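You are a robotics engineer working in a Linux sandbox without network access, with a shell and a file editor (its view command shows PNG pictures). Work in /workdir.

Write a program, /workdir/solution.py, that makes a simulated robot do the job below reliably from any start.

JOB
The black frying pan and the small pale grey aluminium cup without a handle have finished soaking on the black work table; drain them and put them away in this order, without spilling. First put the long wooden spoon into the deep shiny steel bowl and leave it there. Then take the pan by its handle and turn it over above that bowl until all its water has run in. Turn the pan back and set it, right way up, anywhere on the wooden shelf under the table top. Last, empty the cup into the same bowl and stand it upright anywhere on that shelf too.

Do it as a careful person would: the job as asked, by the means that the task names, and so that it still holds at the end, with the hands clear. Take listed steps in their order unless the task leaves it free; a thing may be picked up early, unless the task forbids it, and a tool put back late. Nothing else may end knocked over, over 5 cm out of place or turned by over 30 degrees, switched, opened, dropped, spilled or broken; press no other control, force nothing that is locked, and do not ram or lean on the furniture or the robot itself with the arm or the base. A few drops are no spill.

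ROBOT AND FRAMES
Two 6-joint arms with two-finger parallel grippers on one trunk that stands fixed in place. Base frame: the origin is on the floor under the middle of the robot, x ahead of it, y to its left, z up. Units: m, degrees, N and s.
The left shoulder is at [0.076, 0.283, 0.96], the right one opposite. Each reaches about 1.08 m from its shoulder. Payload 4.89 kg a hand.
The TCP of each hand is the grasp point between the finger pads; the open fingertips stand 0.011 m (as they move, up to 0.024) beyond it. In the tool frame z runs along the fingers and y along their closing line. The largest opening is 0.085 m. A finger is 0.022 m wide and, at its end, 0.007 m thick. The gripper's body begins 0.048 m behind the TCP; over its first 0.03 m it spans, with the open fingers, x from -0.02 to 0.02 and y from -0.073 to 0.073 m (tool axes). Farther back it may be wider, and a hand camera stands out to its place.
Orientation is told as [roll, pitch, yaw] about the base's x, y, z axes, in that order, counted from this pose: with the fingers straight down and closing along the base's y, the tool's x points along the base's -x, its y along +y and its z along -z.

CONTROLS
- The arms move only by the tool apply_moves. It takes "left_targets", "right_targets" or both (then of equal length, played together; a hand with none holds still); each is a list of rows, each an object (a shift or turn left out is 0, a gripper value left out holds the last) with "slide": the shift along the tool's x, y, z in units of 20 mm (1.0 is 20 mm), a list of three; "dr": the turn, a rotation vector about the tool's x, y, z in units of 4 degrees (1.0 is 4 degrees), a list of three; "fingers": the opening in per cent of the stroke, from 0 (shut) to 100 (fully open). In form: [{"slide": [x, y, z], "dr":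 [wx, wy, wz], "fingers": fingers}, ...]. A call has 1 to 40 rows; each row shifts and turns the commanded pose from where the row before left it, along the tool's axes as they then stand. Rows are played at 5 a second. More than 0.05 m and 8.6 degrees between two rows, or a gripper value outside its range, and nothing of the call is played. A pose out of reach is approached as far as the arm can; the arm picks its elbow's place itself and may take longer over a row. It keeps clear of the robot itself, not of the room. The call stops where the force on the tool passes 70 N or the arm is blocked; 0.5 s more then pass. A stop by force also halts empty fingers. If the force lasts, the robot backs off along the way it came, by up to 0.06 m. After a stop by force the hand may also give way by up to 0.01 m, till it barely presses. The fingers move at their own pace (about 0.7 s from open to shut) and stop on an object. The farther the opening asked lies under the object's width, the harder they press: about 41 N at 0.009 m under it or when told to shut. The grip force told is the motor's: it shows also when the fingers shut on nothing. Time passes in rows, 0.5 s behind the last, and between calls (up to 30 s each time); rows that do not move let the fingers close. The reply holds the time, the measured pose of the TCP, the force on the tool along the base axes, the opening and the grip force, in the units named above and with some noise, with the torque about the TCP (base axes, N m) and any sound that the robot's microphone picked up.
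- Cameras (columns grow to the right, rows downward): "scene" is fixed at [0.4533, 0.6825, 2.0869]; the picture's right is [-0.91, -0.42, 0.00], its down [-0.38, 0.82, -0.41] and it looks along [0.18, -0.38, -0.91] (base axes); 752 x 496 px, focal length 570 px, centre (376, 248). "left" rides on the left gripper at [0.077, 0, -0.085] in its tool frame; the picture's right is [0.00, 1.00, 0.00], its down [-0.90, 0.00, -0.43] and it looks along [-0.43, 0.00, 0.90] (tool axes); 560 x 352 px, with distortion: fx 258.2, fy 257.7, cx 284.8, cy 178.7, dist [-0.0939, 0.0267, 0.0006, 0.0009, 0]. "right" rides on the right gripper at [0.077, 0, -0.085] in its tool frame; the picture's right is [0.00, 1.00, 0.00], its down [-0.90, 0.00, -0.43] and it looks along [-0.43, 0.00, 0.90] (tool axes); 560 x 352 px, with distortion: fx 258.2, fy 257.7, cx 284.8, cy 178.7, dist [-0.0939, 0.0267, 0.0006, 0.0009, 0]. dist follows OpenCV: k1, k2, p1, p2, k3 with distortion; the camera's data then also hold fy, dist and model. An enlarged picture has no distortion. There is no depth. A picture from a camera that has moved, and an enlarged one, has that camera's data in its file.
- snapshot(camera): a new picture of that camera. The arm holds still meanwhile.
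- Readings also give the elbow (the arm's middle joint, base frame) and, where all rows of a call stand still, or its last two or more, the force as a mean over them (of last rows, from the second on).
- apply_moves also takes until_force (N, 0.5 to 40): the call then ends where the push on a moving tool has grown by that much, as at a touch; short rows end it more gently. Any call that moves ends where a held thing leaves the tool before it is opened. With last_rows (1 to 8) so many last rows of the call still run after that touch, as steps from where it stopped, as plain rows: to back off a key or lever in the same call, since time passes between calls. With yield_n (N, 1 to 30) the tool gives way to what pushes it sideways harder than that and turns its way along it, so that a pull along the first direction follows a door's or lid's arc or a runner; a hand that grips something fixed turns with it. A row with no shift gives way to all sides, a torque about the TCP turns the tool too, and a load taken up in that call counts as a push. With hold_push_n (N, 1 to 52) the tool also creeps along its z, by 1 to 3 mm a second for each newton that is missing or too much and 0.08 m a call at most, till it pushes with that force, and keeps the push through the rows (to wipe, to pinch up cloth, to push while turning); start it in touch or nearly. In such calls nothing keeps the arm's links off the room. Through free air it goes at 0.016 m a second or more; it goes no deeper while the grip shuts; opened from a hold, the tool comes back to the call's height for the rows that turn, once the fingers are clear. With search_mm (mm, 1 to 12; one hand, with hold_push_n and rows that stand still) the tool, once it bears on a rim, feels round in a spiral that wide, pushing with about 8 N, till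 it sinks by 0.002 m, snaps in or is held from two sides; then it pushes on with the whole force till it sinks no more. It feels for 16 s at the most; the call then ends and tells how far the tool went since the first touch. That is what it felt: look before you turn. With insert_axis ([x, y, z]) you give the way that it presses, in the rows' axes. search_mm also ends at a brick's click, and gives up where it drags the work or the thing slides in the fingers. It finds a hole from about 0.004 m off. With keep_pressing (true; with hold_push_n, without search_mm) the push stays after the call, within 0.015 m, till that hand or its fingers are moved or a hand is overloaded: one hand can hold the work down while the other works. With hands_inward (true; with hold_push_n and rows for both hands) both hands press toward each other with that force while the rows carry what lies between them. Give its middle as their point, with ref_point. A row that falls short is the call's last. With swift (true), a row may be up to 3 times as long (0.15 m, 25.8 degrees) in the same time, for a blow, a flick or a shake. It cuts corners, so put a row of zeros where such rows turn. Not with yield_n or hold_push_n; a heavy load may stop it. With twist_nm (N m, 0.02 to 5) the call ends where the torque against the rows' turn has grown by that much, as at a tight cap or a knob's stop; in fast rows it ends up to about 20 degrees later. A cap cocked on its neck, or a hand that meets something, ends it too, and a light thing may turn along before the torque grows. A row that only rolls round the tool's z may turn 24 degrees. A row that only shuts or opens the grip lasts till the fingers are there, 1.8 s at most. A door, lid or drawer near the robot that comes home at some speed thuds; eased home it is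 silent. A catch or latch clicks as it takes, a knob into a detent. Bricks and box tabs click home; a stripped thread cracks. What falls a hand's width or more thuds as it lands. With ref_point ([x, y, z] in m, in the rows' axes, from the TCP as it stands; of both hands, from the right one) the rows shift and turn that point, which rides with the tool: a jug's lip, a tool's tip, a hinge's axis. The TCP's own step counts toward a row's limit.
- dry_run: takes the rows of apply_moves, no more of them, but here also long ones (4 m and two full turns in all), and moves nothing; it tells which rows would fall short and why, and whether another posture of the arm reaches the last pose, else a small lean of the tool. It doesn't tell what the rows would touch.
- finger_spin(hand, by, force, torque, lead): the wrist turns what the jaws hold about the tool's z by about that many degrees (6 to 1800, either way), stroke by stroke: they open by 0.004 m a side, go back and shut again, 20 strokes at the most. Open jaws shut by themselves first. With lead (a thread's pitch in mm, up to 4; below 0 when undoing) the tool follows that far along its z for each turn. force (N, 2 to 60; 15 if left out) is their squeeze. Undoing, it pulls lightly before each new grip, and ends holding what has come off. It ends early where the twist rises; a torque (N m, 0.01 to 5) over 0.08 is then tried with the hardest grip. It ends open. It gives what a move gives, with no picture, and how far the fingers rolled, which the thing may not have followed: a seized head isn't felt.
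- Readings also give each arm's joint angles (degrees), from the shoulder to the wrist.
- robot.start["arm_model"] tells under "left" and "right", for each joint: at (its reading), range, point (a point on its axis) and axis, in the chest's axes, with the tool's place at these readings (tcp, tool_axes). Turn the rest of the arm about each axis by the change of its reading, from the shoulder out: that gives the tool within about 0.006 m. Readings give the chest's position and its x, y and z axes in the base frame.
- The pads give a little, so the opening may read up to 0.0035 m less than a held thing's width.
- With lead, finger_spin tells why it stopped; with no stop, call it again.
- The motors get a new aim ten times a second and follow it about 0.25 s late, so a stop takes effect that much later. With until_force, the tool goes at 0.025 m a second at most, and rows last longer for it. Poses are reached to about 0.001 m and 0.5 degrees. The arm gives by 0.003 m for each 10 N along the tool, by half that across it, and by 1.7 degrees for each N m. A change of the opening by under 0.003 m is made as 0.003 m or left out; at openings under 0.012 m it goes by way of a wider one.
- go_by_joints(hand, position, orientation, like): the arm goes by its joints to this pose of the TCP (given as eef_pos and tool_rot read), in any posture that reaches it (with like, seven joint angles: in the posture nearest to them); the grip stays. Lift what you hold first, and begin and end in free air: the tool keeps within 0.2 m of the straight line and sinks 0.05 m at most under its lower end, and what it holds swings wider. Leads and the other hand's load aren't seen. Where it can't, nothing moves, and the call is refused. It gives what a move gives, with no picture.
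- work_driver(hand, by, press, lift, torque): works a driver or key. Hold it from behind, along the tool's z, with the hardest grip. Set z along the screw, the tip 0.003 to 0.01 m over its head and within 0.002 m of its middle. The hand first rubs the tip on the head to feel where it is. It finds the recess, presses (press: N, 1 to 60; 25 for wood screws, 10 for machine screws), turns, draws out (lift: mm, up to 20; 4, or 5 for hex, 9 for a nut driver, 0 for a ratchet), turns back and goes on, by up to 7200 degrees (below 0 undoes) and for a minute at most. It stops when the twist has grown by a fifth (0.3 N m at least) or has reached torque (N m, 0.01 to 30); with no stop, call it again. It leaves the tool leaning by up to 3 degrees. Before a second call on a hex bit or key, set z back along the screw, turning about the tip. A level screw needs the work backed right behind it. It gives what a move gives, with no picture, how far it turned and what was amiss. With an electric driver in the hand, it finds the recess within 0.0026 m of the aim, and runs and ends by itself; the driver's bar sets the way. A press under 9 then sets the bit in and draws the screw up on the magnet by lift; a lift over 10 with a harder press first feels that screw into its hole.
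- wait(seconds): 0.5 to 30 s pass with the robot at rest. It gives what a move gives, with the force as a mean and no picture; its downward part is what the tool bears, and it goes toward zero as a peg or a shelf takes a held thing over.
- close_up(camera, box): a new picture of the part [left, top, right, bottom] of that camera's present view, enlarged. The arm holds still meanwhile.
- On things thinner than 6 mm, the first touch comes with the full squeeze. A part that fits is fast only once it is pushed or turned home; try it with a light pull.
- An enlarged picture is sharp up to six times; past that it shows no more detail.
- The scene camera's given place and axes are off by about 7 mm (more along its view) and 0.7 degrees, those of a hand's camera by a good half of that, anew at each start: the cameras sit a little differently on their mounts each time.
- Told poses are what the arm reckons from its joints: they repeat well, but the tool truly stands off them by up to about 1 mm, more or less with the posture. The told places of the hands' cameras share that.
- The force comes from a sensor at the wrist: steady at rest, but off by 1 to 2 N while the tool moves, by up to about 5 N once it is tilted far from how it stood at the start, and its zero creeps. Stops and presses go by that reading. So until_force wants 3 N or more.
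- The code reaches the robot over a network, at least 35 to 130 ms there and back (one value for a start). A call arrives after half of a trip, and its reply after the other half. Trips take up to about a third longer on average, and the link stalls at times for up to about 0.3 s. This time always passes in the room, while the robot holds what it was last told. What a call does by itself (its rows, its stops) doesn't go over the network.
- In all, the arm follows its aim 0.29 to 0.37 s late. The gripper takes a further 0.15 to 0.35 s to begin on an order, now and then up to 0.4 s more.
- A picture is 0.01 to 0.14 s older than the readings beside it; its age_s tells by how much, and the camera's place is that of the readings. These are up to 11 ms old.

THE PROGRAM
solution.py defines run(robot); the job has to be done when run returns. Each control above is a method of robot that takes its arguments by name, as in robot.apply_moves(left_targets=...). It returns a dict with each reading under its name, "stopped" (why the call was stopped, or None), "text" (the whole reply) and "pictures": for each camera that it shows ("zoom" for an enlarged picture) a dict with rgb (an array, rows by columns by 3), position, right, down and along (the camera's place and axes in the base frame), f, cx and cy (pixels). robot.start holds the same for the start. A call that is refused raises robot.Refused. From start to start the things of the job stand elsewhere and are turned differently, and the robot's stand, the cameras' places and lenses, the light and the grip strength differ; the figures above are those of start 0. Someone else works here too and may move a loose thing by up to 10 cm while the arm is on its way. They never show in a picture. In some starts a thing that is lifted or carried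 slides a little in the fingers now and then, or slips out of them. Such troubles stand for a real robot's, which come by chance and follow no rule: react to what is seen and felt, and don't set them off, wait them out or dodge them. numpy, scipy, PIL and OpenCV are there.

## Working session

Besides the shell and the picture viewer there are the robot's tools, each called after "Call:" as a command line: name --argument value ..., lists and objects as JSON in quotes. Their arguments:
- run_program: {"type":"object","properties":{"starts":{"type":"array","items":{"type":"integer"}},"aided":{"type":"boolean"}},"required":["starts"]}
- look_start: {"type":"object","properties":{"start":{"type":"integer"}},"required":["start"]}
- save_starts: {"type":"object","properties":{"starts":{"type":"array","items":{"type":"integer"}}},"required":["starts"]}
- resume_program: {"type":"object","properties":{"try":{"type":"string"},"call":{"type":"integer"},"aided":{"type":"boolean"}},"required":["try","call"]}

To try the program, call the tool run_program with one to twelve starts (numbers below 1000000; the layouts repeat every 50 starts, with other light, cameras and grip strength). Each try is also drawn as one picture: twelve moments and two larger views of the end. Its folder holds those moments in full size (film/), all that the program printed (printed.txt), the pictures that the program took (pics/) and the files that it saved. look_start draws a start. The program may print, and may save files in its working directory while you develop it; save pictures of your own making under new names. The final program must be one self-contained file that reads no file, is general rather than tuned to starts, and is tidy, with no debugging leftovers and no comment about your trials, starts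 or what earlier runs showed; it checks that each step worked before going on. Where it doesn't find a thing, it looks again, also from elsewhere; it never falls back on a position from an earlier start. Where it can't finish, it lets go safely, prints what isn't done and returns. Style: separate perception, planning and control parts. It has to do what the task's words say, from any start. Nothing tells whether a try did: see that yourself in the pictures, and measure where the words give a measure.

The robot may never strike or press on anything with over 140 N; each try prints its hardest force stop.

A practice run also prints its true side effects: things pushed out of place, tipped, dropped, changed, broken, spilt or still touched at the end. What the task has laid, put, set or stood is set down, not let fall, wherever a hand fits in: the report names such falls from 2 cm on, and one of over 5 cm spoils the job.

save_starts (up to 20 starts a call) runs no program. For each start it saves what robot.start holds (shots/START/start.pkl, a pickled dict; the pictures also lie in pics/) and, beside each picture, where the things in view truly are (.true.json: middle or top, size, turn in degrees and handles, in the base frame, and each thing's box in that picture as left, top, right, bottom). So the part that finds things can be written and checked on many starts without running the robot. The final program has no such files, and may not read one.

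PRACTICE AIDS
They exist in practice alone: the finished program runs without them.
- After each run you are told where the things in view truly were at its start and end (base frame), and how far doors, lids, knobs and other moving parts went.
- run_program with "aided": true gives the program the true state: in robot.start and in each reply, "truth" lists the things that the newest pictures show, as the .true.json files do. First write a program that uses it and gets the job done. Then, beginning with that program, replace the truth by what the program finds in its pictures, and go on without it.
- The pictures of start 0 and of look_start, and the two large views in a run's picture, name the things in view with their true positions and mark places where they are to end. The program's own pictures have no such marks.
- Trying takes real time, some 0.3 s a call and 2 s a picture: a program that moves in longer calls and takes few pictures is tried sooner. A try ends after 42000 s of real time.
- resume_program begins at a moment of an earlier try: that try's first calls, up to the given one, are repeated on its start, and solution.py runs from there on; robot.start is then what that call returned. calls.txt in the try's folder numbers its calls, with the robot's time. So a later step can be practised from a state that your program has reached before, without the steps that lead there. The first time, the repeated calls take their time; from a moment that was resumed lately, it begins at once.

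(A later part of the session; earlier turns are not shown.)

```bash
cd /workdir; cat src/f_job.py
```

```text
# ================================================================================================
# The job
# ================================================================================================
# The range of openings that each hand reads while it has a proper hold.
SPOON_HOLD, CUP_HOLD, WALL_HOLD = {LEFT: (0.006, 0.018)}, {LEFT: (0.05, 0.083)}, {LEFT: (-0.005, 0.01)}
PINCH_HOLD, PAN_HOLD = {LEFT: (0.017, 0.03)}, {RIGHT: (0.02, 0.036), LEFT: (0.013, 0.026)}
# How wide the jaws come at a thing and leave it.
WALL_OPENING, HANDLE_OPENING, PINCH_OPENING = 0.03, 0.046, 0.055
TRIES = 4


class Job:
    """The steps of the job. A step that meets trouble lets go, and is begun again with a new look."""

    def __init__(self, robot):
        self.robot, self.control = robot, Control(robot)
        self.cameras = Cameras(robot, self.control)
        self.planner = Planner(robot.start, self.control.aims)
        self.room, self.aims = self.planner.room, self.control.aims
        self.places, self.load, self.hold, self.grips, self.engaged = {}, None, {}, {}, {}

    def attempt(self, step):
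        for _ in range(TRIES):
            try:
                step()
                return True
            except (Trouble, self.robot.Refused) as trouble:
                print(f'Trouble: {trouble}')
                self.recover()
        return False

    def recover(self):
        """Put back what is still held, and take the hands clear."""
        for action in (self.put_back, self.let_go):
            try:
                action()
            except (Trouble, self.robot.Refused) as trouble:
                print(f'Trouble: {trouble}')

    def put_back(self):
        if self.control.loaded and any(self.control.holds(side, widths) for side, widths in self.hold.items()):
            try:
                self.control.go_back()
            finally:
                self.control.lower_to_touch(0.01, 3)

    # --- Looking ---------------------------------------------------------------------------------
    def note(self, thing, pose):
        self.places[thing] = pose
        if thing is not SPOON:
            self.room.add_vessel(thing, pose)

    def on_table(self, vessel):
        return place(self.places[vessel])[2] > TABLE_TOP

    def sees(self, vessel, *cameras):
        """Whether one of these cameras shows the vessel. A distant look only corrects its place where it has moved."""
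        known = self.places[vessel]
        for view in filter(None, (self.cameras.view(camera, place(known)) for camera in cameras)):
            if self.load in (PAN, CUP):
                view.hide(carry_points(self.held(), body(self.load)))
            pose = find_vessel([view], vessel, known)
            if pose is not None:
                if np.linalg.norm(view.eye - place(pose)) < 0.45 or displacement(vessel, known, pose) > MOVED:
                    self.note(vessel, pose)
                return True
        return False

    def has_moved(self, vessel, *cameras):
        known = self.places[vessel]
        return self.sees(vessel, *cameras) and displacement(vessel, known, self.places[vessel]) > MOVED

    def confirm(self, vessel, camera):
        known = self.places[vessel]
        if not self.sees(vessel, camera) or displacement(vessel, known, self.places[vessel]) > MOVED:
            raise Trouble(f'the {vessel.name} is not where it was')

    def looks(self, side, target, distance, dips=(75, 55)):
        """Take a hand's camera to one viewpoint after the other."""
        for pose in islice(self.planner.viewpoints(side, target, distance, dips), 3):
            self.fly(side, pose, STROKE)
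            yield

    def find(self, vessel, side, distance=0.36, dips=(75, 55)):
        middle = place(self.places[vessel] @ shift(0.05 if vessel is PAN else 0.0))
        if not any(self.sees(vessel, side) for _ in self.looks(side, middle, distance, dips)):
            raise Trouble(f'the {vessel.name} is not to be seen')

    def watch_bowl(self):
        """Post the right hand where it sees the bowl."""
        self.fly(RIGHT, self.planner.lookout(self.places[BOWL]), STROKE)
        if not self.sees(BOWL, RIGHT, SCENE):
            self.find(BOWL, RIGHT)
            self.fly(RIGHT, self.planner.lookout(self.places[BOWL]))

    # --- Handling --------------------------------------------------------------------------------
    def fly(self, side, goal, opening=None, ignore=()):
        if max(np.divide(difference(self.aims[side], goal), (0.002, 1))) > 1:
            self.control.follow(self.planner.transit(side, goal, ignore=ignore), BRISK, opening)

    def set_wrist(self, flipped):
        """Change the left arm's posture, high up before the table."""
        arm = self.planner.arms[LEFT]
        poses = {False: shift(self.planner.edge - 0.07, 0.45, 1.3) @ FINGERS_DOWN,
                 True: shift(self.planner.edge - 0.02, 0.4, 1.25) @ turn(Z, -15) @ CUP_GRIP}
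        arm.flipped = self.control.flipped(LEFT)
        if arm.flipped != flipped:
            self.fly(LEFT, poses[arm.flipped])
            arm.flipped = flipped
            self.control.go_by_joints(LEFT, poses[flipped], arm.joints(poses[flipped][None])[0])
            if self.control.flipped(LEFT) != flipped:
                raise Trouble('the left wrist did not turn over')

    def take(self, thing, pose, grips, hold, opening):
        """Feel the last stretch towards the thing at this pose, and grip it."""
        self.engaged = {side: opening for side in grips}
        if self.control.feel_towards({side: pose @ grip for side, grip in grips.items()}, 6):
            raise Trouble('a hand met something on its way')
        if hold is PAN_HOLD:
            self.control.set_opening(BOTH, 0.034)
        self.load, self.hold, self.grips = thing, hold, dict(grips)
        self.control.grip(tuple(hold))
        self.check_hold()

    def check_hold(self):
        for side, widths in self.hold.items():
            if not self.control.holds(side, widths):
                raise Trouble(f'the {side} hand has no proper hold')

    def held(self):
        """The pose of what is held."""
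        return self.aims[LEFT] @ inverse(self.grips[LEFT])

    def carry(self, path, pace):
        self.control.follow(holding(path, self.grips), pace)
        self.check_hold()

    def carry_to(self, goal, pace):
        self.carry(straight(self.held(), goal), pace)

    def let_go(self, distance=STAND_OFF):
        """Open, keep in mind where the thing was left or lost, and back off."""
        engaged, load, self.engaged, self.load = self.engaged, self.load, {}, None
        if load is not None:
            self.note(load, self.held() if load is SPOON else standing(load, self.held()))
            self.control.release(max(engaged.values()))
        if engaged:
            self.control.go({side: self.aims[side] @ shift(z=-distance) for side in engaged}, CAREFUL)

    def pour(self, pour):
        """Turn the held vessel over, let it run dry and turn it back."""
        bowl, steps_so_far = self.places[BOWL], len(self.control.way_back)
        poses = pour.poses(bowl, pour.tilts(ROWS_PER_SECOND))
        self.control.play_all({side: poses @ grip for side, grip in self.grips.items()})
        self.check_hold()
        self.control.wait(1.5)
        self.carry(lambda fractions: pour.poses(bowl, pour.tilt * (1 - fractions)), CARRYING)
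        del self.control.way_back[steps_so_far:]

    def set_down(self, distance):
        """Lower the vessel from over its spot till it is borne, and let go."""
        self.carry_to(moved(standing(self.load, self.held()), 0.02 * Z), CAREFUL)
        if not self.control.lower_to_touch(0.05, 5 if self.load is PAN else 3):
            raise Trouble(f'the {self.load.name} found nothing to stand on')
        if self.load is PAN:
            self.control.lower_to_touch(0.004, 5)
        self.let_go(distance)

    # --- Steps -----------------------------------------------------------------------------------
    def survey(self):
        """Find the table's edge, the vessels and the spoon, looking down with both hands."""
        for number, (x, ys) in enumerate(((0.55, (0.5, -0.03)), (0.5, (0.7, -0.15)), (0.55, (0.25, -0.3)))):
            self.control.go({side: shift(x, y, 1.3) @ FINGERS_DOWN for side, y in zip(BOTH, ys)}, BRISK, STROKE)
            for side in BOTH:
                if not self.cameras.errors[side].any():
                    self.cameras.errors[side] = mount_error(self.cameras.hand(side))
            views = [self.cameras.hand(side) for side in BOTH]
            self.planner.edge = self.planner.edge or find_table_edge(views[0])
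            if self.planner.edge is None:
                continue
            middle, reach = (self.planner.edge + 0.14, np.mean(ys)), (0.135, 0.75)
            for thing in {PAN, BOWL, CUP, SPOON} - set(self.places):
                pose = (find_lying_spoon(views, middle, reach) if thing is SPOON
                        else find_vessel(views, thing, shift(*middle, TABLE_TOP + thing.height), reach))
                if pose is not None:
                    self.note(thing, pose)
            if len(self.places) == 4:
                return self.room.add_table(self.planner.edge)
        raise Trouble('not all things are to be seen')

    def survey_shelf(self):
        """Find the free part of the shelf, and tie the scene camera to the hands' cameras by the bowl."""
        self.watch_bowl()
        for aside in (0.1, -0.1, 0.25):
            eye = shift(self.planner.edge - 0.14, place(self.places[PAN])[1] + aside, TABLE_TOP - 0.01)
            self.fly(LEFT, eye @ turn(Y, -20) @ FINGERS_DOWN)
            self.planner.shelf = find_shelf(self.cameras.hand(LEFT))
            if self.planner.shelf is not None:
                break
        else:
            raise Trouble('the shelf is not to be seen')
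        self.room.add_shelf(self.planner.shelf)
        view = self.cameras.scene(place(self.places[BOWL]))
        seen = None if view is None else find_vessel([view], BOWL, self.places[BOWL], 0.1)
        if seen is not None and not self.has_moved(BOWL, RIGHT):
            self.cameras.errors[SCENE] = place(self.places[BOWL]) - place(seen)

    def find_spoon(self):
        """The views that show the spoon lying about; none where it is in the bowl."""
        middle = place(self.places[SPOON] @ shift(SPOON_LENGTH / 2)) * (1, 1, 0) + (TABLE_TOP + PAN.height) * Z
        for _ in self.looks(LEFT, middle, 0.4):
            views = [self.cameras.hand(LEFT)]
            if self.sees_spoon_in_bowl(views):
                return []
            spoon = find_lying_spoon(views, middle, 0.25)
            if spoon is not None:
                self.note(SPOON, spoon)
                return views
        raise Trouble('the spoon is not to be seen')

    def sees_spoon_in_bowl(self, views):
        spoon = find_spoon_in_bowl(views, self.places[BOWL])
        if spoon is not None:
            self.room.add_spoon(spoon_in_bowl(self.places[BOWL], heading(spoon), SPOON_REST))
        return spoon is not None

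    def put_spoon_into_bowl(self):
        self.set_wrist(False)
        self.sees(BOWL, RIGHT, SCENE)
        views = self.find_spoon()
        if views:
            self.lower_spoon_into_bowl(self.pick_spoon(views))
            self.let_go(0.1)
            if not self.sees_spoon_in_bowl([self.cameras.hand(LEFT)]) and self.find_spoon():
                raise Trouble('the spoon is not in the bowl')

    def pick_spoon(self, views):
        """Come down on the spoon, looking again on the way, and lift it. Tells which way it is to lean in the bowl."""
        spoon = self.places[SPOON]
        grip, angle = self.planner.spoon_place(spoon, spoon_grips(spoon), self.places)
        self.fly(LEFT, spoon @ grip @ shift(z=-SPOON_RISE), HANDLE_OPENING, ('low things',))
        for stand_off in (0.05, None):
            views.append(self.cameras.hand(LEFT))
            seen = fit_spoon(views[-1:], spoon[None])
            if seen is None or difference(seen @ grip, spoon @ grip)[0] > 2 * MOVED:
                raise Trouble('the spoon is not where it was')
            agreed = fit_spoon(views, seen[None])
            spoon = seen if agreed is None else agreed
            if stand_off:
                self.engaged = {LEFT: HANDLE_OPENING}
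                self.control.go({LEFT: spoon @ grip @ shift(z=-stand_off)}, CAREFUL)
        self.take(SPOON, spoon, {LEFT: grip}, SPOON_HOLD, HANDLE_OPENING)
        self.carry_to(moved(spoon, SPOON_RISE * Z), CARRYING)
        return angle

    def lower_spoon_into_bowl(self, angle):
        for _ in range(TRIES):
            goal = spoon_in_bowl(self.places[BOWL], angle, SPOON_LEAN)
            load = carry_points(inverse(self.grips[LEFT]), np.outer(np.linspace(0, SPOON_LENGTH, 8), X))
            self.control.follow(self.planner.transit(LEFT, moved(goal, SPOON_RISE * Z) @ self.grips[LEFT], load), CARRYING)
            self.check_hold()
            views = [self.cameras.hand(side) for side in BOTH]
            self.grips[LEFT] = grip_now(views, SPOON, self.aims[LEFT], self.grips[LEFT])
            if not self.has_moved(BOWL, RIGHT, SCENE):
                self.carry_to(moved(goal, 0.02 * Z), CAREFUL)
                self.control.lower_to_touch(0.035, 3)
                if not self.has_moved(BOWL, RIGHT, SCENE):
                    return self.check_hold()
                self.carry_to(moved(goal, SPOON_RISE * Z), CAREFUL)
            _, angle = self.planner.spoon_place(self.held(), [self.grips[LEFT]], self.places)
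        raise Trouble('the bowl does not stay in its place')

    def turn_pan(self):
        """Slide the pan round on the table till both hands have room at its handle."""
        self.set_wrist(False)
        self.watch_bowl()
        for _ in range(TRIES):
            self.find(PAN, LEFT)
            for vessel in (BOWL, CUP):
                self.sees(vessel, RIGHT, SCENE)
            if least(self.planner.lifting_margins(self.places[PAN])) > 0.006:
                return
            grip, _ = self.planner.pan_slide(self.places)
            self.fly(LEFT, self.places[PAN] @ grip @ shift(z=-OVER_HANDLE), PINCH_OPENING, ('low things',))
            self.confirm(PAN, LEFT)
            self.control.go({LEFT: self.places[PAN] @ grip @ shift(z=-0.05)}, CAREFUL)
            self.take(PAN, self.places[PAN], {LEFT: grip}, PINCH_HOLD, PINCH_OPENING)
            self.carry(self.planner.pan_slide(self.places)[1], SLIDING)
            self.let_go(0.1)
        raise Trouble('the pan does not come within reach of both hands')

    def lift_pan(self):
        """Grip the handle with both hands and raise the pan. Gives a function that makes up for the arms' give."""
        pan = self.places[PAN]
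        self.set_wrist(True)
        for side, grip in PAN_GRIPS.items():
            self.fly(side, pan @ grip @ shift(z=-STAND_OFF), HANDLE_OPENING)
        if self.has_moved(PAN, SCENE):
            raise Trouble('the pan is not where it was')
        self.take(PAN, pan, PAN_GRIPS, PAN_HOLD, HANDLE_OPENING)
        gripped, unladen = {side: self.control.pose(side) for side in BOTH}, self.control.weight()

        def level_up():
            now = pan_in_hands(pan, gripped, {side: self.control.pose(side) for side in BOTH})
            self.grips = {side: inverse(now) @ self.aims[side] for side in BOTH}
        pivot = shift(*handle_point(0.175))
        self.carry_to(moved(pan, 0.025 * Z) @ pivot @ turn(Y, 2.5) @ inverse(pivot), CREEPING)
        if self.control.weight() - unladen < 3:
            raise Trouble('the pan has not come up')
        level_up()
        self.carry_to(moved(pan, 0.035 * Z), CREEPING)
        return level_up

    def drain_pan(self, level_up):
        self.sees(BOWL, SCENE)
        for _ in range(TRIES):
            pour = self.planner.pan_pour(self.grips, self.places[BOWL])
            start = pour.poses(self.places[BOWL], [0])[0]
            self.carry(self.planner.pan_to_bowl(self.grips, self.held(), moved(start, OVER_SPOON * Z)), STEADY)
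            if not self.has_moved(BOWL, SCENE, RIGHT):
                level_up()
                self.carry_to(start, STEADY)
                if not self.has_moved(BOWL, SCENE):
                    self.pour(pour)
                    level_up()
                    return self.carry_to(moved(start, 0.04 * Z), CAREFUL)
        raise Trouble('the bowl does not stay in its place')

    def drain_and_shelve_pan(self):
        if self.on_table(PAN):
            self.turn_pan()
            self.drain_pan(self.lift_pan())
            self.carry(self.planner.pan_to_shelf(self.grips, self.held()), CARRYING)
            self.set_down(STAND_OFF)
        self.find(PAN, RIGHT, 0.5, (35, 45, 25))

    def fetch_cup(self):
        """Take the cup by its wall and stand it where the hand can come at it from the side."""
        self.set_wrist(False)
        self.find(CUP, LEFT)
        grip, spot = self.planner.cup_fetch(self.places[CUP], self.places[BOWL])
        self.fly(LEFT, self.places[CUP] @ grip @ shift(z=-0.11), WALL_OPENING, ('low things',))
        self.confirm(CUP, LEFT)
        self.control.go({LEFT: self.places[CUP] @ grip @ shift(z=-0.04)}, CAREFUL)
        self.take(CUP, self.places[CUP], {LEFT: grip}, WALL_HOLD, WALL_OPENING)
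        self.carry(self.planner.cup_route(self.grips, self.held(), moved(spot, OVER_SPOT * Z)), STEADY)
        self.set_down(0.1)
        self.confirm(CUP, LEFT)

    def lift_cup(self):
        self.watch_bowl()
        if not self.sees(CUP, SCENE, RIGHT):
            self.find(CUP, RIGHT)
            self.watch_bowl()
        if self.planner.cup_approach(self.places[CUP])[1] < 0.012:
            self.fetch_cup()
        self.set_wrist(True)
        facing = turn(Z, self.planner.cup_approach(self.places[CUP])[0])

        def cup():
            return shift(*place(self.places[CUP])) @ facing
        self.fly(LEFT, moved(cup() @ CUP_GRIP @ shift(z=-0.11), 0.06 * Z), STROKE)
        self.confirm(CUP, LEFT)
        self.engaged = {LEFT: STROKE}
        self.control.go({LEFT: cup() @ CUP_GRIP @ shift(z=-0.06)}, CAREFUL)
        self.confirm(CUP, LEFT)
        self.take(CUP, cup(), {LEFT: CUP_GRIP}, CUP_HOLD, STROKE)
        self.carry_to(moved(cup(), 0.03 * Z), STEADY)

    def look_at_cup_in_hand(self):
        self.grips[LEFT] = grip_now([self.cameras.hand(LEFT)], RIMS[CUP], self.aims[LEFT], self.grips[LEFT])

    def drain_cup(self):
        self.look_at_cup_in_hand()
        for _ in range(TRIES):
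            pour = self.planner.cup_pour(self.grips, self.held(), self.places[BOWL])
            start = pour.poses(self.places[BOWL], [0])[0]
            self.carry(self.planner.cup_route(self.grips, self.held(), start), STEADY)
            self.look_at_cup_in_hand()
            if not self.has_moved(BOWL, RIGHT, SCENE):
                self.carry_to(start, STEADY)
                return self.pour(pour)
        raise Trouble('the bowl does not stay in its place')

    def drain_and_shelve_cup(self):
        if self.on_table(CUP):
            self.lift_cup()
            self.drain_cup()
            self.carry(self.planner.cup_to_shelf(self.grips, self.held()), CARRYING)
            self.look_at_cup_in_hand()
            self.set_down(0.1)
        if not self.sees(CUP, LEFT):
            self.find(CUP, LEFT, 0.35, (30, 40))


def run(robot):
    job = Job(robot)
    steps_in_order = (('find the things', job.survey), ('find the shelf', job.survey_shelf),
                      ('put the spoon into the bowl', job.put_spoon_into_bowl),
                      ('drain the pan and set it on the shelf', job.drain_and_shelve_pan),
                      ('empty the cup and stand it on the shelf', job.drain_and_shelve_cup))
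    for number, (_, step) in enumerate(steps_in_order):
        if not job.attempt(step):
            print('Not done: ' + '; '.join(name for name, _ in steps_in_order[number:]))
            return
    print('Done: the spoon is in the bowl, and the pan and the cup stand drained on the shelf.')
```

```bash
cd /workdir; cat src/a_head.py src/b_perception.py
```

```text
"""Put the spoon into the bowl, drain the pan and the cup into it and stand both on the shelf.

The pan is too heavy for one pinch: it is slid round on the table till both hands reach its handle.
Parts: geometry, perception, planning, control, and the job that joins them.
Poses are 4 x 4 matrices in the base frame; lengths are in m and angles in degrees.
"""
from contextlib import contextmanager
from dataclasses import dataclass
from itertools import islice, product

import cv2
import numpy as np
from scipy.interpolate import BSpline, PchipInterpolator
from scipy.ndimage import gaussian_filter1d, map_coordinates
from scipy.optimize import least_squares
from scipy.spatial.transform import Rotation

# Measures of the furniture and of the things. A vessel's frame lies in the middle of its rim, z up,
# the pan's x along its handle. The spoon's frame lies at the tip of its head, x along its shaft.
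TABLE_TOP, TABLE_THICKNESS = 0.928, 0.04
SHELF_TOP, SHELF_THICKNESS = 0.425, 0.03
SPOON_LENGTH, SPOON_RADIUS = 0.299, 0.006
HANDLE_END, HANDLE_SLOPE = 0.316, 12.0
BOTH = LEFT, RIGHT = 'left', 'right'
SCENE = 'scene'
STROKE = 0.085


@dataclass(frozen=True)
class Vessel:
    name: str
    radius: float
    foot_radius: float
    height: float


PAN = Vessel('pan', 0.140, 0.100, 0.048)
BOWL = Vessel('bowl', 0.085, 0.035, 0.101)
CUP = Vessel('cup', 0.042, 0.020, 0.080)


class Trouble(Exception):
    """A step that can't be done."""


# ================================================================================================
# Geometry
# ================================================================================================
X, Y, Z = np.eye(3)
FINGERS_DOWN = np.diag([-1.0, 1.0, -1.0, 1.0])
inverse = np.linalg.inv


def shift(x=0.0, y=0.0, z=0.0):
    """Pose of a shift; arrays give arrays of poses."""
    offset = np.stack(np.broadcast_arrays(x, y, z), -1)
    pose = np.tile(np.eye(4), offset.shape[:-1] + (1, 1))
    pose[..., :3, 3] = offset
    return pose


def turn(axis, degrees):
    """Pose of a turn about a unit axis; an array of angles gives an array of poses."""
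    return spin(np.multiply.outer(np.radians(degrees), axis))


def spin(rotation_vector):
    pose = np.tile(np.eye(4), np.shape(rotation_vector)[:-1] + (1, 1))
    pose[..., :3, :3] = Rotation.from_rotvec(rotation_vector).as_matrix()
    return pose


CAMERA = shift(0.077, 0, -0.085) @ turn(Y, -25.5) @ turn(Z, 90)


def place(pose):
    return pose[..., :3, 3]


def heading(pose):
    return np.degrees(np.arctan2(pose[..., 1, 0], pose[..., 0, 0]))


def moved(pose, offset):
    """The pose shifted along the base axes."""
    return shift(*offset) @ pose


def carry_points(poses, points):
    return points @ np.swapaxes(poses[..., :3, :3], -1, -2) + poses[..., None, :3, 3]


def unit(vectors):
    return vectors / np.linalg.norm(vectors, axis=-1, keepdims=True)


def ring(radius, z=0.0, count=24):
    angle = np.linspace(0, 2 * np.pi, count, endpoint=False)
    return np.c_[radius * np.cos(angle), radius * np.sin(angle), np.full(count, z)]


def handle_point(reach):
    """Point on the handle's axis at this distance from the pan's middle, in the pan's frame."""
    return np.array([reach, 0, 0.003 + (reach - 0.185) * np.tan(np.radians(HANDLE_SLOPE))])


def steps(poses):
    """Shifts and rotation vectors (degrees) from each pose to the next, in the axes of the former."""
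    change = inverse(poses[:-1]) @ poses[1:]
    return place(change), np.degrees(Rotation.from_matrix(change[:, :3, :3]).as_rotvec())


def difference(a, b):
    """Distance and angle between two poses."""
    return tuple(np.linalg.norm(part) for part in steps(np.array([a, b])))


def displacement(vessel, a, b):
    """How far a vessel lies from one pose to the other, at its middle or at its handle."""
    points = np.array([(0, 0, 0), handle_point(0.2) * (vessel is PAN)])
    return np.linalg.norm(carry_points(a, points) - carry_points(b, points), axis=1).max()


def standing(vessel, pose):
    """The vessel upright on the table or the shelf, whichever lies under this pose."""
    x, y, z = place(pose)
    return shift(x, y, vessel.height + (TABLE_TOP if z > TABLE_TOP else SHELF_TOP)) @ turn(Z, heading(pose))


def straight(start, end):
    """Path from one pose to another. A path maps fractions from 0 to 1 to poses."""
    turn_by = Rotation.from_matrix(end[:3, :3] @ start[:3, :3].T).as_rotvec()

    def path(fractions):
        poses = spin(np.outer(fractions, turn_by)) @ start
        poses[:, :3, 3] = place(start) + np.outer(fractions, place(end) - place(start))
        return poses
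    return path


def curve(corners):
    """Function of fractions that runs from the first row to the last and rounds the rows between."""
    degree = min(2, len(corners) - 1)
    knots = np.r_[[0.0] * degree, np.linspace(0, 1, len(corners) - degree + 1), [1.0] * degree]
    return BSpline(knots, np.array(corners, float), degree)


def rounded(corners):
    """Path along corners of (x, y, z, heading, pitch, roll)."""
    line = curve(corners)

    def path(fractions):
        x, y, z, angle, pitch, roll = line(fractions).T
        return shift(x, y, z) @ turn(Z, angle) @ turn(Y, pitch) @ turn(X, roll)
    return path


def corner(pose, near=0.0):
    """A pose as a corner, with the heading that lies within half a turn of near."""
    roll, pitch, angle = Rotation.from_matrix(pose[:3, :3]).as_euler('xyz', degrees=True)
    return np.r_[place(pose), (angle - near + 180) % 360 - 180 + near, pitch, roll]


def holding(path, grips):
    """The motion (a path for each hand) that takes a gripped thing along a path."""
    return {side: lambda fractions, grip=grip: path(fractions) @ grip for side, grip in grips.items()}


def sampled(path, count=12):
    return path(np.linspace(0, 1, count))


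# ================================================================================================
# Perception: the known shape of a thing is laid over the pictures and moved till it fits best
# ================================================================================================
def blurred(image, sigma):
    return cv2.GaussianBlur(image, (0, 0), sigma)


def edge_map(rgb):
    """Strength of edges and thin lines relative to their surroundings, with their direction as a doubled angle."""
    gy, gx = np.gradient(blurred(np.log(rgb.mean(2) + 15), 0.7))
    (gxy, gxx), gyy = np.gradient(2 * gx), np.gradient(2 * gy, axis=0)
    energy = gx ** 2 + gy ** 2 + gxx ** 2 + gyy ** 2 + 2 * gxy ** 2
    directed = np.dstack([gx ** 2 - gy ** 2 + gxx ** 2 - gyy ** 2, 2 * (gx * gy + gxy * (gxx + gyy))])
    return directed / (energy + blurred(energy, 5) + 1e-4)[..., None]


def tints(rgb):
    """Warmth (red over blue) and hue (0 is red, 1 yellow) of colours, whatever their brightness."""
    red, green, blue = np.moveaxis(np.log(blurred(rgb, 0.6) + 8), 2, 0)
    return red - blue, (green - blue) / np.maximum(red - blue, 0.05)


def wood_map(rgb):
    """How much the colour is that of wood, from 0 to 1."""
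    warmth, hue = tints(rgb)
    return np.clip((warmth - 0.15) / 0.35, 0, 1) * np.clip((0.3 - np.abs(hue - 0.57)) / 0.12, 0, 1)


def look_up(image, pixels):
    return cv2.remap(image, pixels, None, cv2.INTER_LINEAR)


def level_grid(xs, ys, z):
    return np.dstack(np.broadcast_arrays(xs[:, None], ys, z))


class View:
    """A picture in which points of the room can be looked up."""

    def __init__(self, picture, place_error=np.zeros(3)):
        self.picture, self.maps = picture, {}
        self.rgb = picture['rgb'].astype(np.float32)
        self.axes = np.array([picture[name] for name in ('right', 'down', 'along')])
        self.eye = picture['position'] + place_error
        self.free = np.pad(np.ones(np.subtract(self.rgb.shape[:2], 4), np.float32), 2)

    def pixels(self, points):
        local = ((points - self.eye) @ self.axes.T).astype(np.float32)
        depth = np.maximum(local[..., 2], 0.4 * np.linalg.norm(local, axis=-1))
        x, y = local[..., 0] / depth, local[..., 1] / depth
        k1, k2, p1, p2, k3 = self.picture.get('dist', [0] * 5)
        r2 = x * x + y * y
        gain = 1 + r2 * (k1 + r2 * (k2 + r2 * k3))
        u = self.picture['f'] * (x * gain + 2 * p1 * x * y + p2 * (r2 + 2 * x * x))
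        v = self.picture.get('fy', self.picture['f']) * (y * gain + 2 * p2 * x * y + p1 * (r2 + 2 * y * y))
        pixels = np.stack([u + self.picture['cx'], v + self.picture['cy']], -1)
        return np.where(local[..., 2:] > 0, pixels, -1).astype(np.float32)

    def hide(self, points):
        """Leave out the part of the picture that a body with these corners covers."""
        pixels = self.pixels(points)
        if np.all(pixels != -1):
            cv2.fillConvexPoly(self.free, cv2.convexHull(pixels.astype(np.int32)), 0)

    def map(self, kind, blur):
        blur = round(2 * np.clip(blur, 0.5, 10)) / 2
        if (kind, blur) not in self.maps:
            self.maps[kind, blur] = blurred(kind(self.rgb), blur)
        return self.maps[kind, blur]

    def scale(self, points):
        """Pixels to the metre at these points."""
        return self.picture['f'] / np.linalg.norm(np.reshape(points, (-1, 3))[::7].mean(0) - self.eye)


class HandView(View):
    """A hand camera's picture, less what the hand's own fingers cover."""

    def __init__(self, picture, opening, mount_error):
        camera = shift(*picture['position'])
        camera[:3, :3] = np.transpose([picture[name] for name in ('right', 'down', 'along')])
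        self.tool = camera @ inverse(CAMERA)
        super().__init__(picture, self.tool[:3, :3] @ mount_error)
        gap, tip = opening / 2, 0.024 - 0.013 * (opening / STROKE) ** 2
        finger = list(product((-0.013, 0.013), (gap - 0.003, gap + 0.011), (tip - 0.045, tip + 0.003)))
        linkage = [*product((-0.016, 0.016), (gap, gap + 0.025), (tip - 0.04,)),
                   *product((-0.02, 0.02), (0.01, 0.075), (-0.06,))]
        for part, side in product((finger, linkage), (1, -1)):
            self.hide(carry_points(self.tool, np.array(part) * (1, side, 1)))


class Edges:
    """A shape of short pieces of edge, from lines given as (points, radii). A radius marks one side of a round rod."""

    def __init__(self, *lines):
        self.ends = np.vstack([points[1:] for points, _ in lines])
        self.middles = np.vstack([(points[1:] + points[:-1]) / 2 for points, _ in lines])
        self.radii = np.concatenate([np.broadcast_to(radii, len(points) - 1) for points, radii in lines])[:, None]

    def evidence(self, view, poses, slack):
        """For each pose and piece: how well the picture agrees, and whether it shows that place."""
        points = carry_points(poses, self.middles)
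        along = carry_points(poses, self.ends) - points
        if self.radii.any():
            points += self.radii * unit(np.cross(along, points - view.eye))
        pixels = view.pixels(points)
        du, dv = np.moveaxis(view.pixels(points + 0.2 * along) - pixels, -1, 0)
        edges = look_up(view.map(edge_map, slack * view.scale(points)), pixels)
        agreement = (edges[..., 0] * (dv * dv - du * du) - edges[..., 1] * 2 * du * dv) / (du * du + dv * dv + 1e-9)
        return agreement, look_up(view.free, pixels)


class Wood:
    """A long wooden shape, from its half widths along its x: wood lies just inside its outline, and none outside."""

    def __init__(self, half_widths, length):
        self.points = np.array([(x, side * y) for x, y in half_widths for side in (1, -1)] + [(0, 0), (length, 0)] * 2)
        self.outward = np.array([(0, side) for _ in half_widths for side in (1, -1)] + [(-1, 0), (1, 0)] * 2)

    def evidence(self, view, poses, slack):
        origins, along = place(poses)[:, None], poses[:, None, :3, 0]
        across, scale = unit(np.cross(along, origins - view.eye)), view.scale(place(poses @ shift(SPOON_LENGTH / 2)))
        inner, outer = (view.pixels(origins + along * part[:, :1] + across * part[:, 1:]) for part in (
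            self.points - 0.003 * self.outward, self.points + max(0.003, 2.5 / scale) * self.outward))
        wood = view.map(wood_map, max(slack, 0.0015) * scale)
        return look_up(wood, inner) - look_up(wood, outer), look_up(view.free, inner)


def circle(radius, count):
    return ring(radius, 0.0, count)[np.arange(count + 1) % count], 0.0


def segment(start, end, count):
    return np.linspace(start, end, count + 1), 0.0


def handle_lines():
    """Both sides of the pan's handle, and the step from its bright neck to its black grip."""
    reaches = np.r_[np.linspace(0.144, 0.165, 5), np.linspace(0.175, 0.305, 14)]
    axis = np.array([handle_point(reach) for reach in reaches])
    radii = np.interp(reaches[1:], (0.165, 0.175, 0.26), (0.0095, 0.012, 0.015))
    return (axis, radii), (axis, -radii), segment(axis[4] + (0, -0.008, 0.006), axis[4] + (0, 0.008, 0.006), 4)


RIM_LINES = {PAN: circle(PAN.radius, 72), BOWL: circle(BOWL.radius - 0.0015, 64), CUP: circle(CUP.radius - 0.0005, 48)}
RIMS = {vessel: Edges(line) for vessel, line in RIM_LINES.items()}
HANDLE, WHOLE_PAN = Edges(*handle_lines()), Edges(RIM_LINES[PAN], *handle_lines())
SPOON = Wood([(x, 0.024 * np.sqrt(1 - (x / 0.0425 - 1) ** 2)) for x in np.linspace(0.007, 0.078, 8)]
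             + [(x, SPOON_RADIUS) for x in np.linspace(0.1, SPOON_LENGTH - 0.007, 12)], SPOON_LENGTH)
LEAST_FIT = {PAN: 0.17, BOWL: 0.23, CUP: 0.3, HANDLE: 0.12, SPOON: 0.3}
# A thing counts as moved when it lies this far from where it was, and it must fit this much better to be taken so.
MOVED, DOUBT = 0.015, 0.06


def match(views, shape, poses, slack=0.0):
    """Mean evidence for the shape at each pose; what is hardly in view scores low."""
    scores = []
    for chunk in np.array_split(poses, len(poses) // 4000 + 1):
        agreement, seen = np.swapaxes([shape.evidence(view, chunk, slack) for view in views], 0, 1)
        scores.append((agreement * seen).sum((0, 2)) / (seen.sum((0, 2)) + 0.3 * seen.shape[2]))
    return np.concatenate(scores)


def climb(score, values, spans, slack):
    """Refine values on ever finer grids. score takes rows of values and the slack (m) that the grid leaves."""
    grid = np.array(list(product((0, -1, 1), repeat=len(values)))) * spans
    for scale in 0.65 ** np.arange(8):
        for _ in range(3):
            options = values + grid * scale
            choice = score(options, slack * scale).argmax()
            values = options[choice]
            if choice == 0:
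                break
    return values, score(values[None], 0.0)[0]


def peaks(options, scores, apart, count):
    """The best few options that lie apart from each other."""
    scores = scores.copy()
    for _ in range(count):
        if np.isfinite(scores.max()):
            option = options[scores.argmax()]
            scores[np.linalg.norm(options[:, :2] - option[:2], axis=1) < apart] = -np.inf
            yield option


def mount_error(view):
    """How far a camera sits off its told place, in the tool's axes: told by the pale sides of the open fingers."""
    lines = []
    for side in (1, -1):
        corners = [(0.011, side * (STROKE / 2 + y), z)
                   for y, z in ((0.0014, 0.008), (0.0065, 0.008), (0.0065, -0.0265), (0.0014, -0.0265))]
        lines += [segment(corners[k - 1], corners[k], 3 if k % 2 else 7) for k in range(4)]
    fingers = Edges(*lines)

    def score(errors, slack):
        return fingers.evidence(view, view.tool @ shift(*-errors.T), slack)[0].mean(1)
    errors = np.array(list(product(*(np.arange(-most, most + 1) * 0.001 for most in (10, 10, 14)))))
    error, fit = climb(score, errors[score(errors, 0.0005).argmax()], 0.0006, 0.0004)
    return error if fit > 0.3 else np.zeros(3)


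def find_table_edge(view):
    """Where the black table begins, seen from before and above it."""
    xs = view.eye[0] + np.arange(-0.05, 0.3, 0.001)
    pixels = view.pixels(level_grid(xs, view.eye[1] + np.linspace(-0.3, 0.3, 120), TABLE_TOP - TABLE_THICKNESS))
    profile = np.median(np.log(look_up(view.rgb, pixels).mean(2) + 15), axis=1)
    fall = np.convolve(profile, np.r_[[-1] * 8, [1] * 8] / 8, 'valid') + np.array(
        [np.median(profile[:k + 8]) - np.median(profile[k + 8:]) for k in range(len(xs) - 15)])
    return xs[fall.argmax() + 8] if fall.max() > 0.5 else None


@dataclass(frozen=True)
class Shelf:
    front: float
    right: float
    left: float
    taken: list      # the near right and far left corners of each thing that stands on it


def find_shelf(view):
    """The bare wood under the table, seen from before and above it."""
    xs, ys = view.eye[0] + np.arange(0.15, 0.7, 0.005), view.eye[1] + np.arange(-0.8, 0.8, 0.005)
    pixels = view.pixels(level_grid(xs, ys, SHELF_TOP))
    rgb = blurred(look_up(view.rgb, pixels), 1)
    (warmth, hue), wooden = tints(rgb), wood_map(rgb) > 0.5
    if wooden.mean() < 0.08:
        return None
    bare = (warmth > np.median(warmth[wooden]) - 0.18) & (np.abs(hue - np.median(hue[wooden])) < 0.13)
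    bare = cv2.medianBlur(bare.astype(np.uint8), 5) > 0
    first = np.argmax(bare.sum(1) > 0.6 * bare.sum(1).max())
    _, parts, stats, _ = cv2.connectedComponentsWithStats(bare[first + 2:first + 12].astype(np.uint8))
    columns = np.flatnonzero((parts == 1 + stats[1:, cv2.CC_STAT_AREA].argmax()).mean(0) > 0.7)[2:-2]
    if len(columns) < 80:
        return None
    blocked = (~bare & (look_up(view.free, pixels) > 0.5))[first + 4:, columns]
    _, _, stats, _ = cv2.connectedComponentsWithStats(blocked.astype(np.uint8))
    taken = [((xs[first + 4 + top], ys[columns[left]]), (2.0, ys[columns[left + width - 1]]))
             for left, top, width, _, area in stats[1:] if area > 30 and width > 3]
    lower_edge = (view.eye[2] - SHELF_TOP + SHELF_THICKNESS) / (view.eye[2] - SHELF_TOP)
    return Shelf(view.eye[0] + (xs[first] - view.eye[0]) * lower_edge, ys[columns[0]], ys[columns[-1]], taken)


def looks_white(views, vessel, pose):
    inside = carry_points(pose, np.vstack([ring(vessel.radius * part, 0.0, 12) for part in (0.3, 0.6, 0.85)]))[None]
    for view in views:
        pixels = view.pixels(inside)
        tones = look_up(view.rgb, pixels).mean(2)[look_up(view.free, pixels) > 0.9]
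        if len(tones) > 12 and np.median(tones) > 0.8 * np.percentile(view.rgb.mean(2), 90):
            return True
    return False


def find_vessel(views, vessel, guess, reach=0.13):
    """Pose of an upright vessel at the height of the guess and at most reach (x, y) from it, or None."""
    def poses(values):
        return shift(values[:, 0], values[:, 1], place(guess)[2]) @ turn(Z, values[:, 2:].sum(1))

    def scorer(shape):
        return lambda values, slack: match(views, shape, poses(values), slack)

    def refined(spot):
        values, fit = climb(scorer(RIMS[vessel]), spot, 0.003, 0.002)
        if vessel is PAN and fit > 0.7 * LEAST_FIT[PAN]:
            turns = np.array([[*values, angle] for angle in range(360)])
            angle = turns[scorer(HANDLE)(turns, 0.002).argmax()]
            values, fit = climb(scorer(WHOLE_PAN), angle, (0.002, 0.002, 0.7), 0.0015)
            fit *= scorer(HANDLE)(values[None], 0.0)[0] > LEAST_FIT[HANDLE]
        pose = poses(values[None])[0]
        fit *= not (vessel is BOWL and looks_white(views, vessel, pose))
        return fit - DOUBT * (difference(guess, pose)[0] > MOVED), pose
    spots = place(guess)[:2] + list(product(*(np.arange(-part, part + 1e-6, 0.005) for part in np.ones(2) * reach)))
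    fit, pose = max(map(refined, peaks(spots, scorer(RIMS[vessel])(spots, 0.0025), 0.02, 5)), key=lambda entry: entry[0])
    find_vessel.fit = fit
    return pose if fit > LEAST_FIT[vessel] else None


def spoon_poses(values):
    """Poses for rows of (x, y, z of its middle, heading, rise of its shaft)."""
    return shift(*values[:, :3].T) @ turn(Z, values[:, 3]) @ turn(Y, -values[:, 4]) @ shift(-SPOON_LENGTH / 2)


def fit_spoon(views, guesses):
    """The pose near one of these that fits the spoon best, or None. Height and rise change only for good reason."""
    def refined(guess):
        def score(values, slack):
            return match(views, SPOON, spoon_poses(values), slack) - np.abs(values - guess) @ (0, 0, 3, 0, 0.006)
        return climb(score, guess, (0.004, 0.004, 0.004, 2, 2), 0.003)
    if not len(guesses):
        return None
    guesses = np.c_[place(guesses @ shift(SPOON_LENGTH / 2)), heading(guesses), np.degrees(np.arcsin(guesses[:, 2, 0]))]
    scores = match(views, SPOON, spoon_poses(guesses), 0.003)
    values, fit = max(map(refined, peaks(guesses, scores, 0.015, 3)), key=lambda entry: entry[1])
    fit_spoon.fit = fit
    return spoon_poses(values[None])[0] if fit > LEAST_FIT[SPOON] else None


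def find_lying_spoon(views, middle, reach):
    """The spoon across the pan's rim or on the table, with its middle at most reach (x, y) from this place."""
    xs, ys = (centre + np.arange(-part, part + 1e-6, 0.005) for centre, part in zip(middle, np.ones(2) * reach))
    spots = []
    for z in (TABLE_TOP + PAN.height + 0.009, TABLE_TOP + 0.008):
        points = level_grid(xs, ys, z)
        thin = np.max([look_up(view.map(wood_map, 0.5) - view.map(wood_map, 0.012 * view.scale(points)), view.pixels(points))
                       for view in views], axis=0)
        spots += list(points[thin > 0.2])
    values = np.array([(*spot, angle, 0) for spot in spots for angle in range(0, 360, 4)])
    return fit_spoon(views, spoon_poses(values)) if spots else None


def find_spoon_in_bowl(views, bowl):
    angles, rises = np.array(list(product(np.arange(0.0, 360, 3), (38, 44, 50)))).T
    spoon = fit_spoon(views, shift(*place(bowl)) @ turn(Z, angles) @ shift(-0.033, 0, 0.012 - BOWL.height) @ turn(Y, -rises))
    tip = None if spoon is None else place(spoon) - place(bowl)
    return spoon if spoon is not None and np.hypot(*tip[:2]) < 0.07 and tip[2] < -0.04 else None


def grip_now(views, shape, tool, grip):
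    """The grip as it is after the thing may have slid or swung between the pads."""
    def poses(values):
        return tool @ shift(values[:, 0], 0, values[:, 1]) @ turn(Y, values[:, 2]) @ inverse(grip)

    def score(values, slack):
        return match(views, shape, poses(values), slack) - np.abs(values) @ (3, 3, 0.003)
    options = np.array(list(product(np.arange(-9, 10) * 0.004, np.arange(-5, 6) * 0.004, np.arange(-12, 13) * 3.0)))
    values, fit = climb(score, options[score(options, 0.002).argmax()], (0.002, 0.002, 1.5), 0.0015)
    grip_now.fit = fit, values
    return inverse(poses(values[None])[0]) @ tool if fit > 0.25 else grip
```

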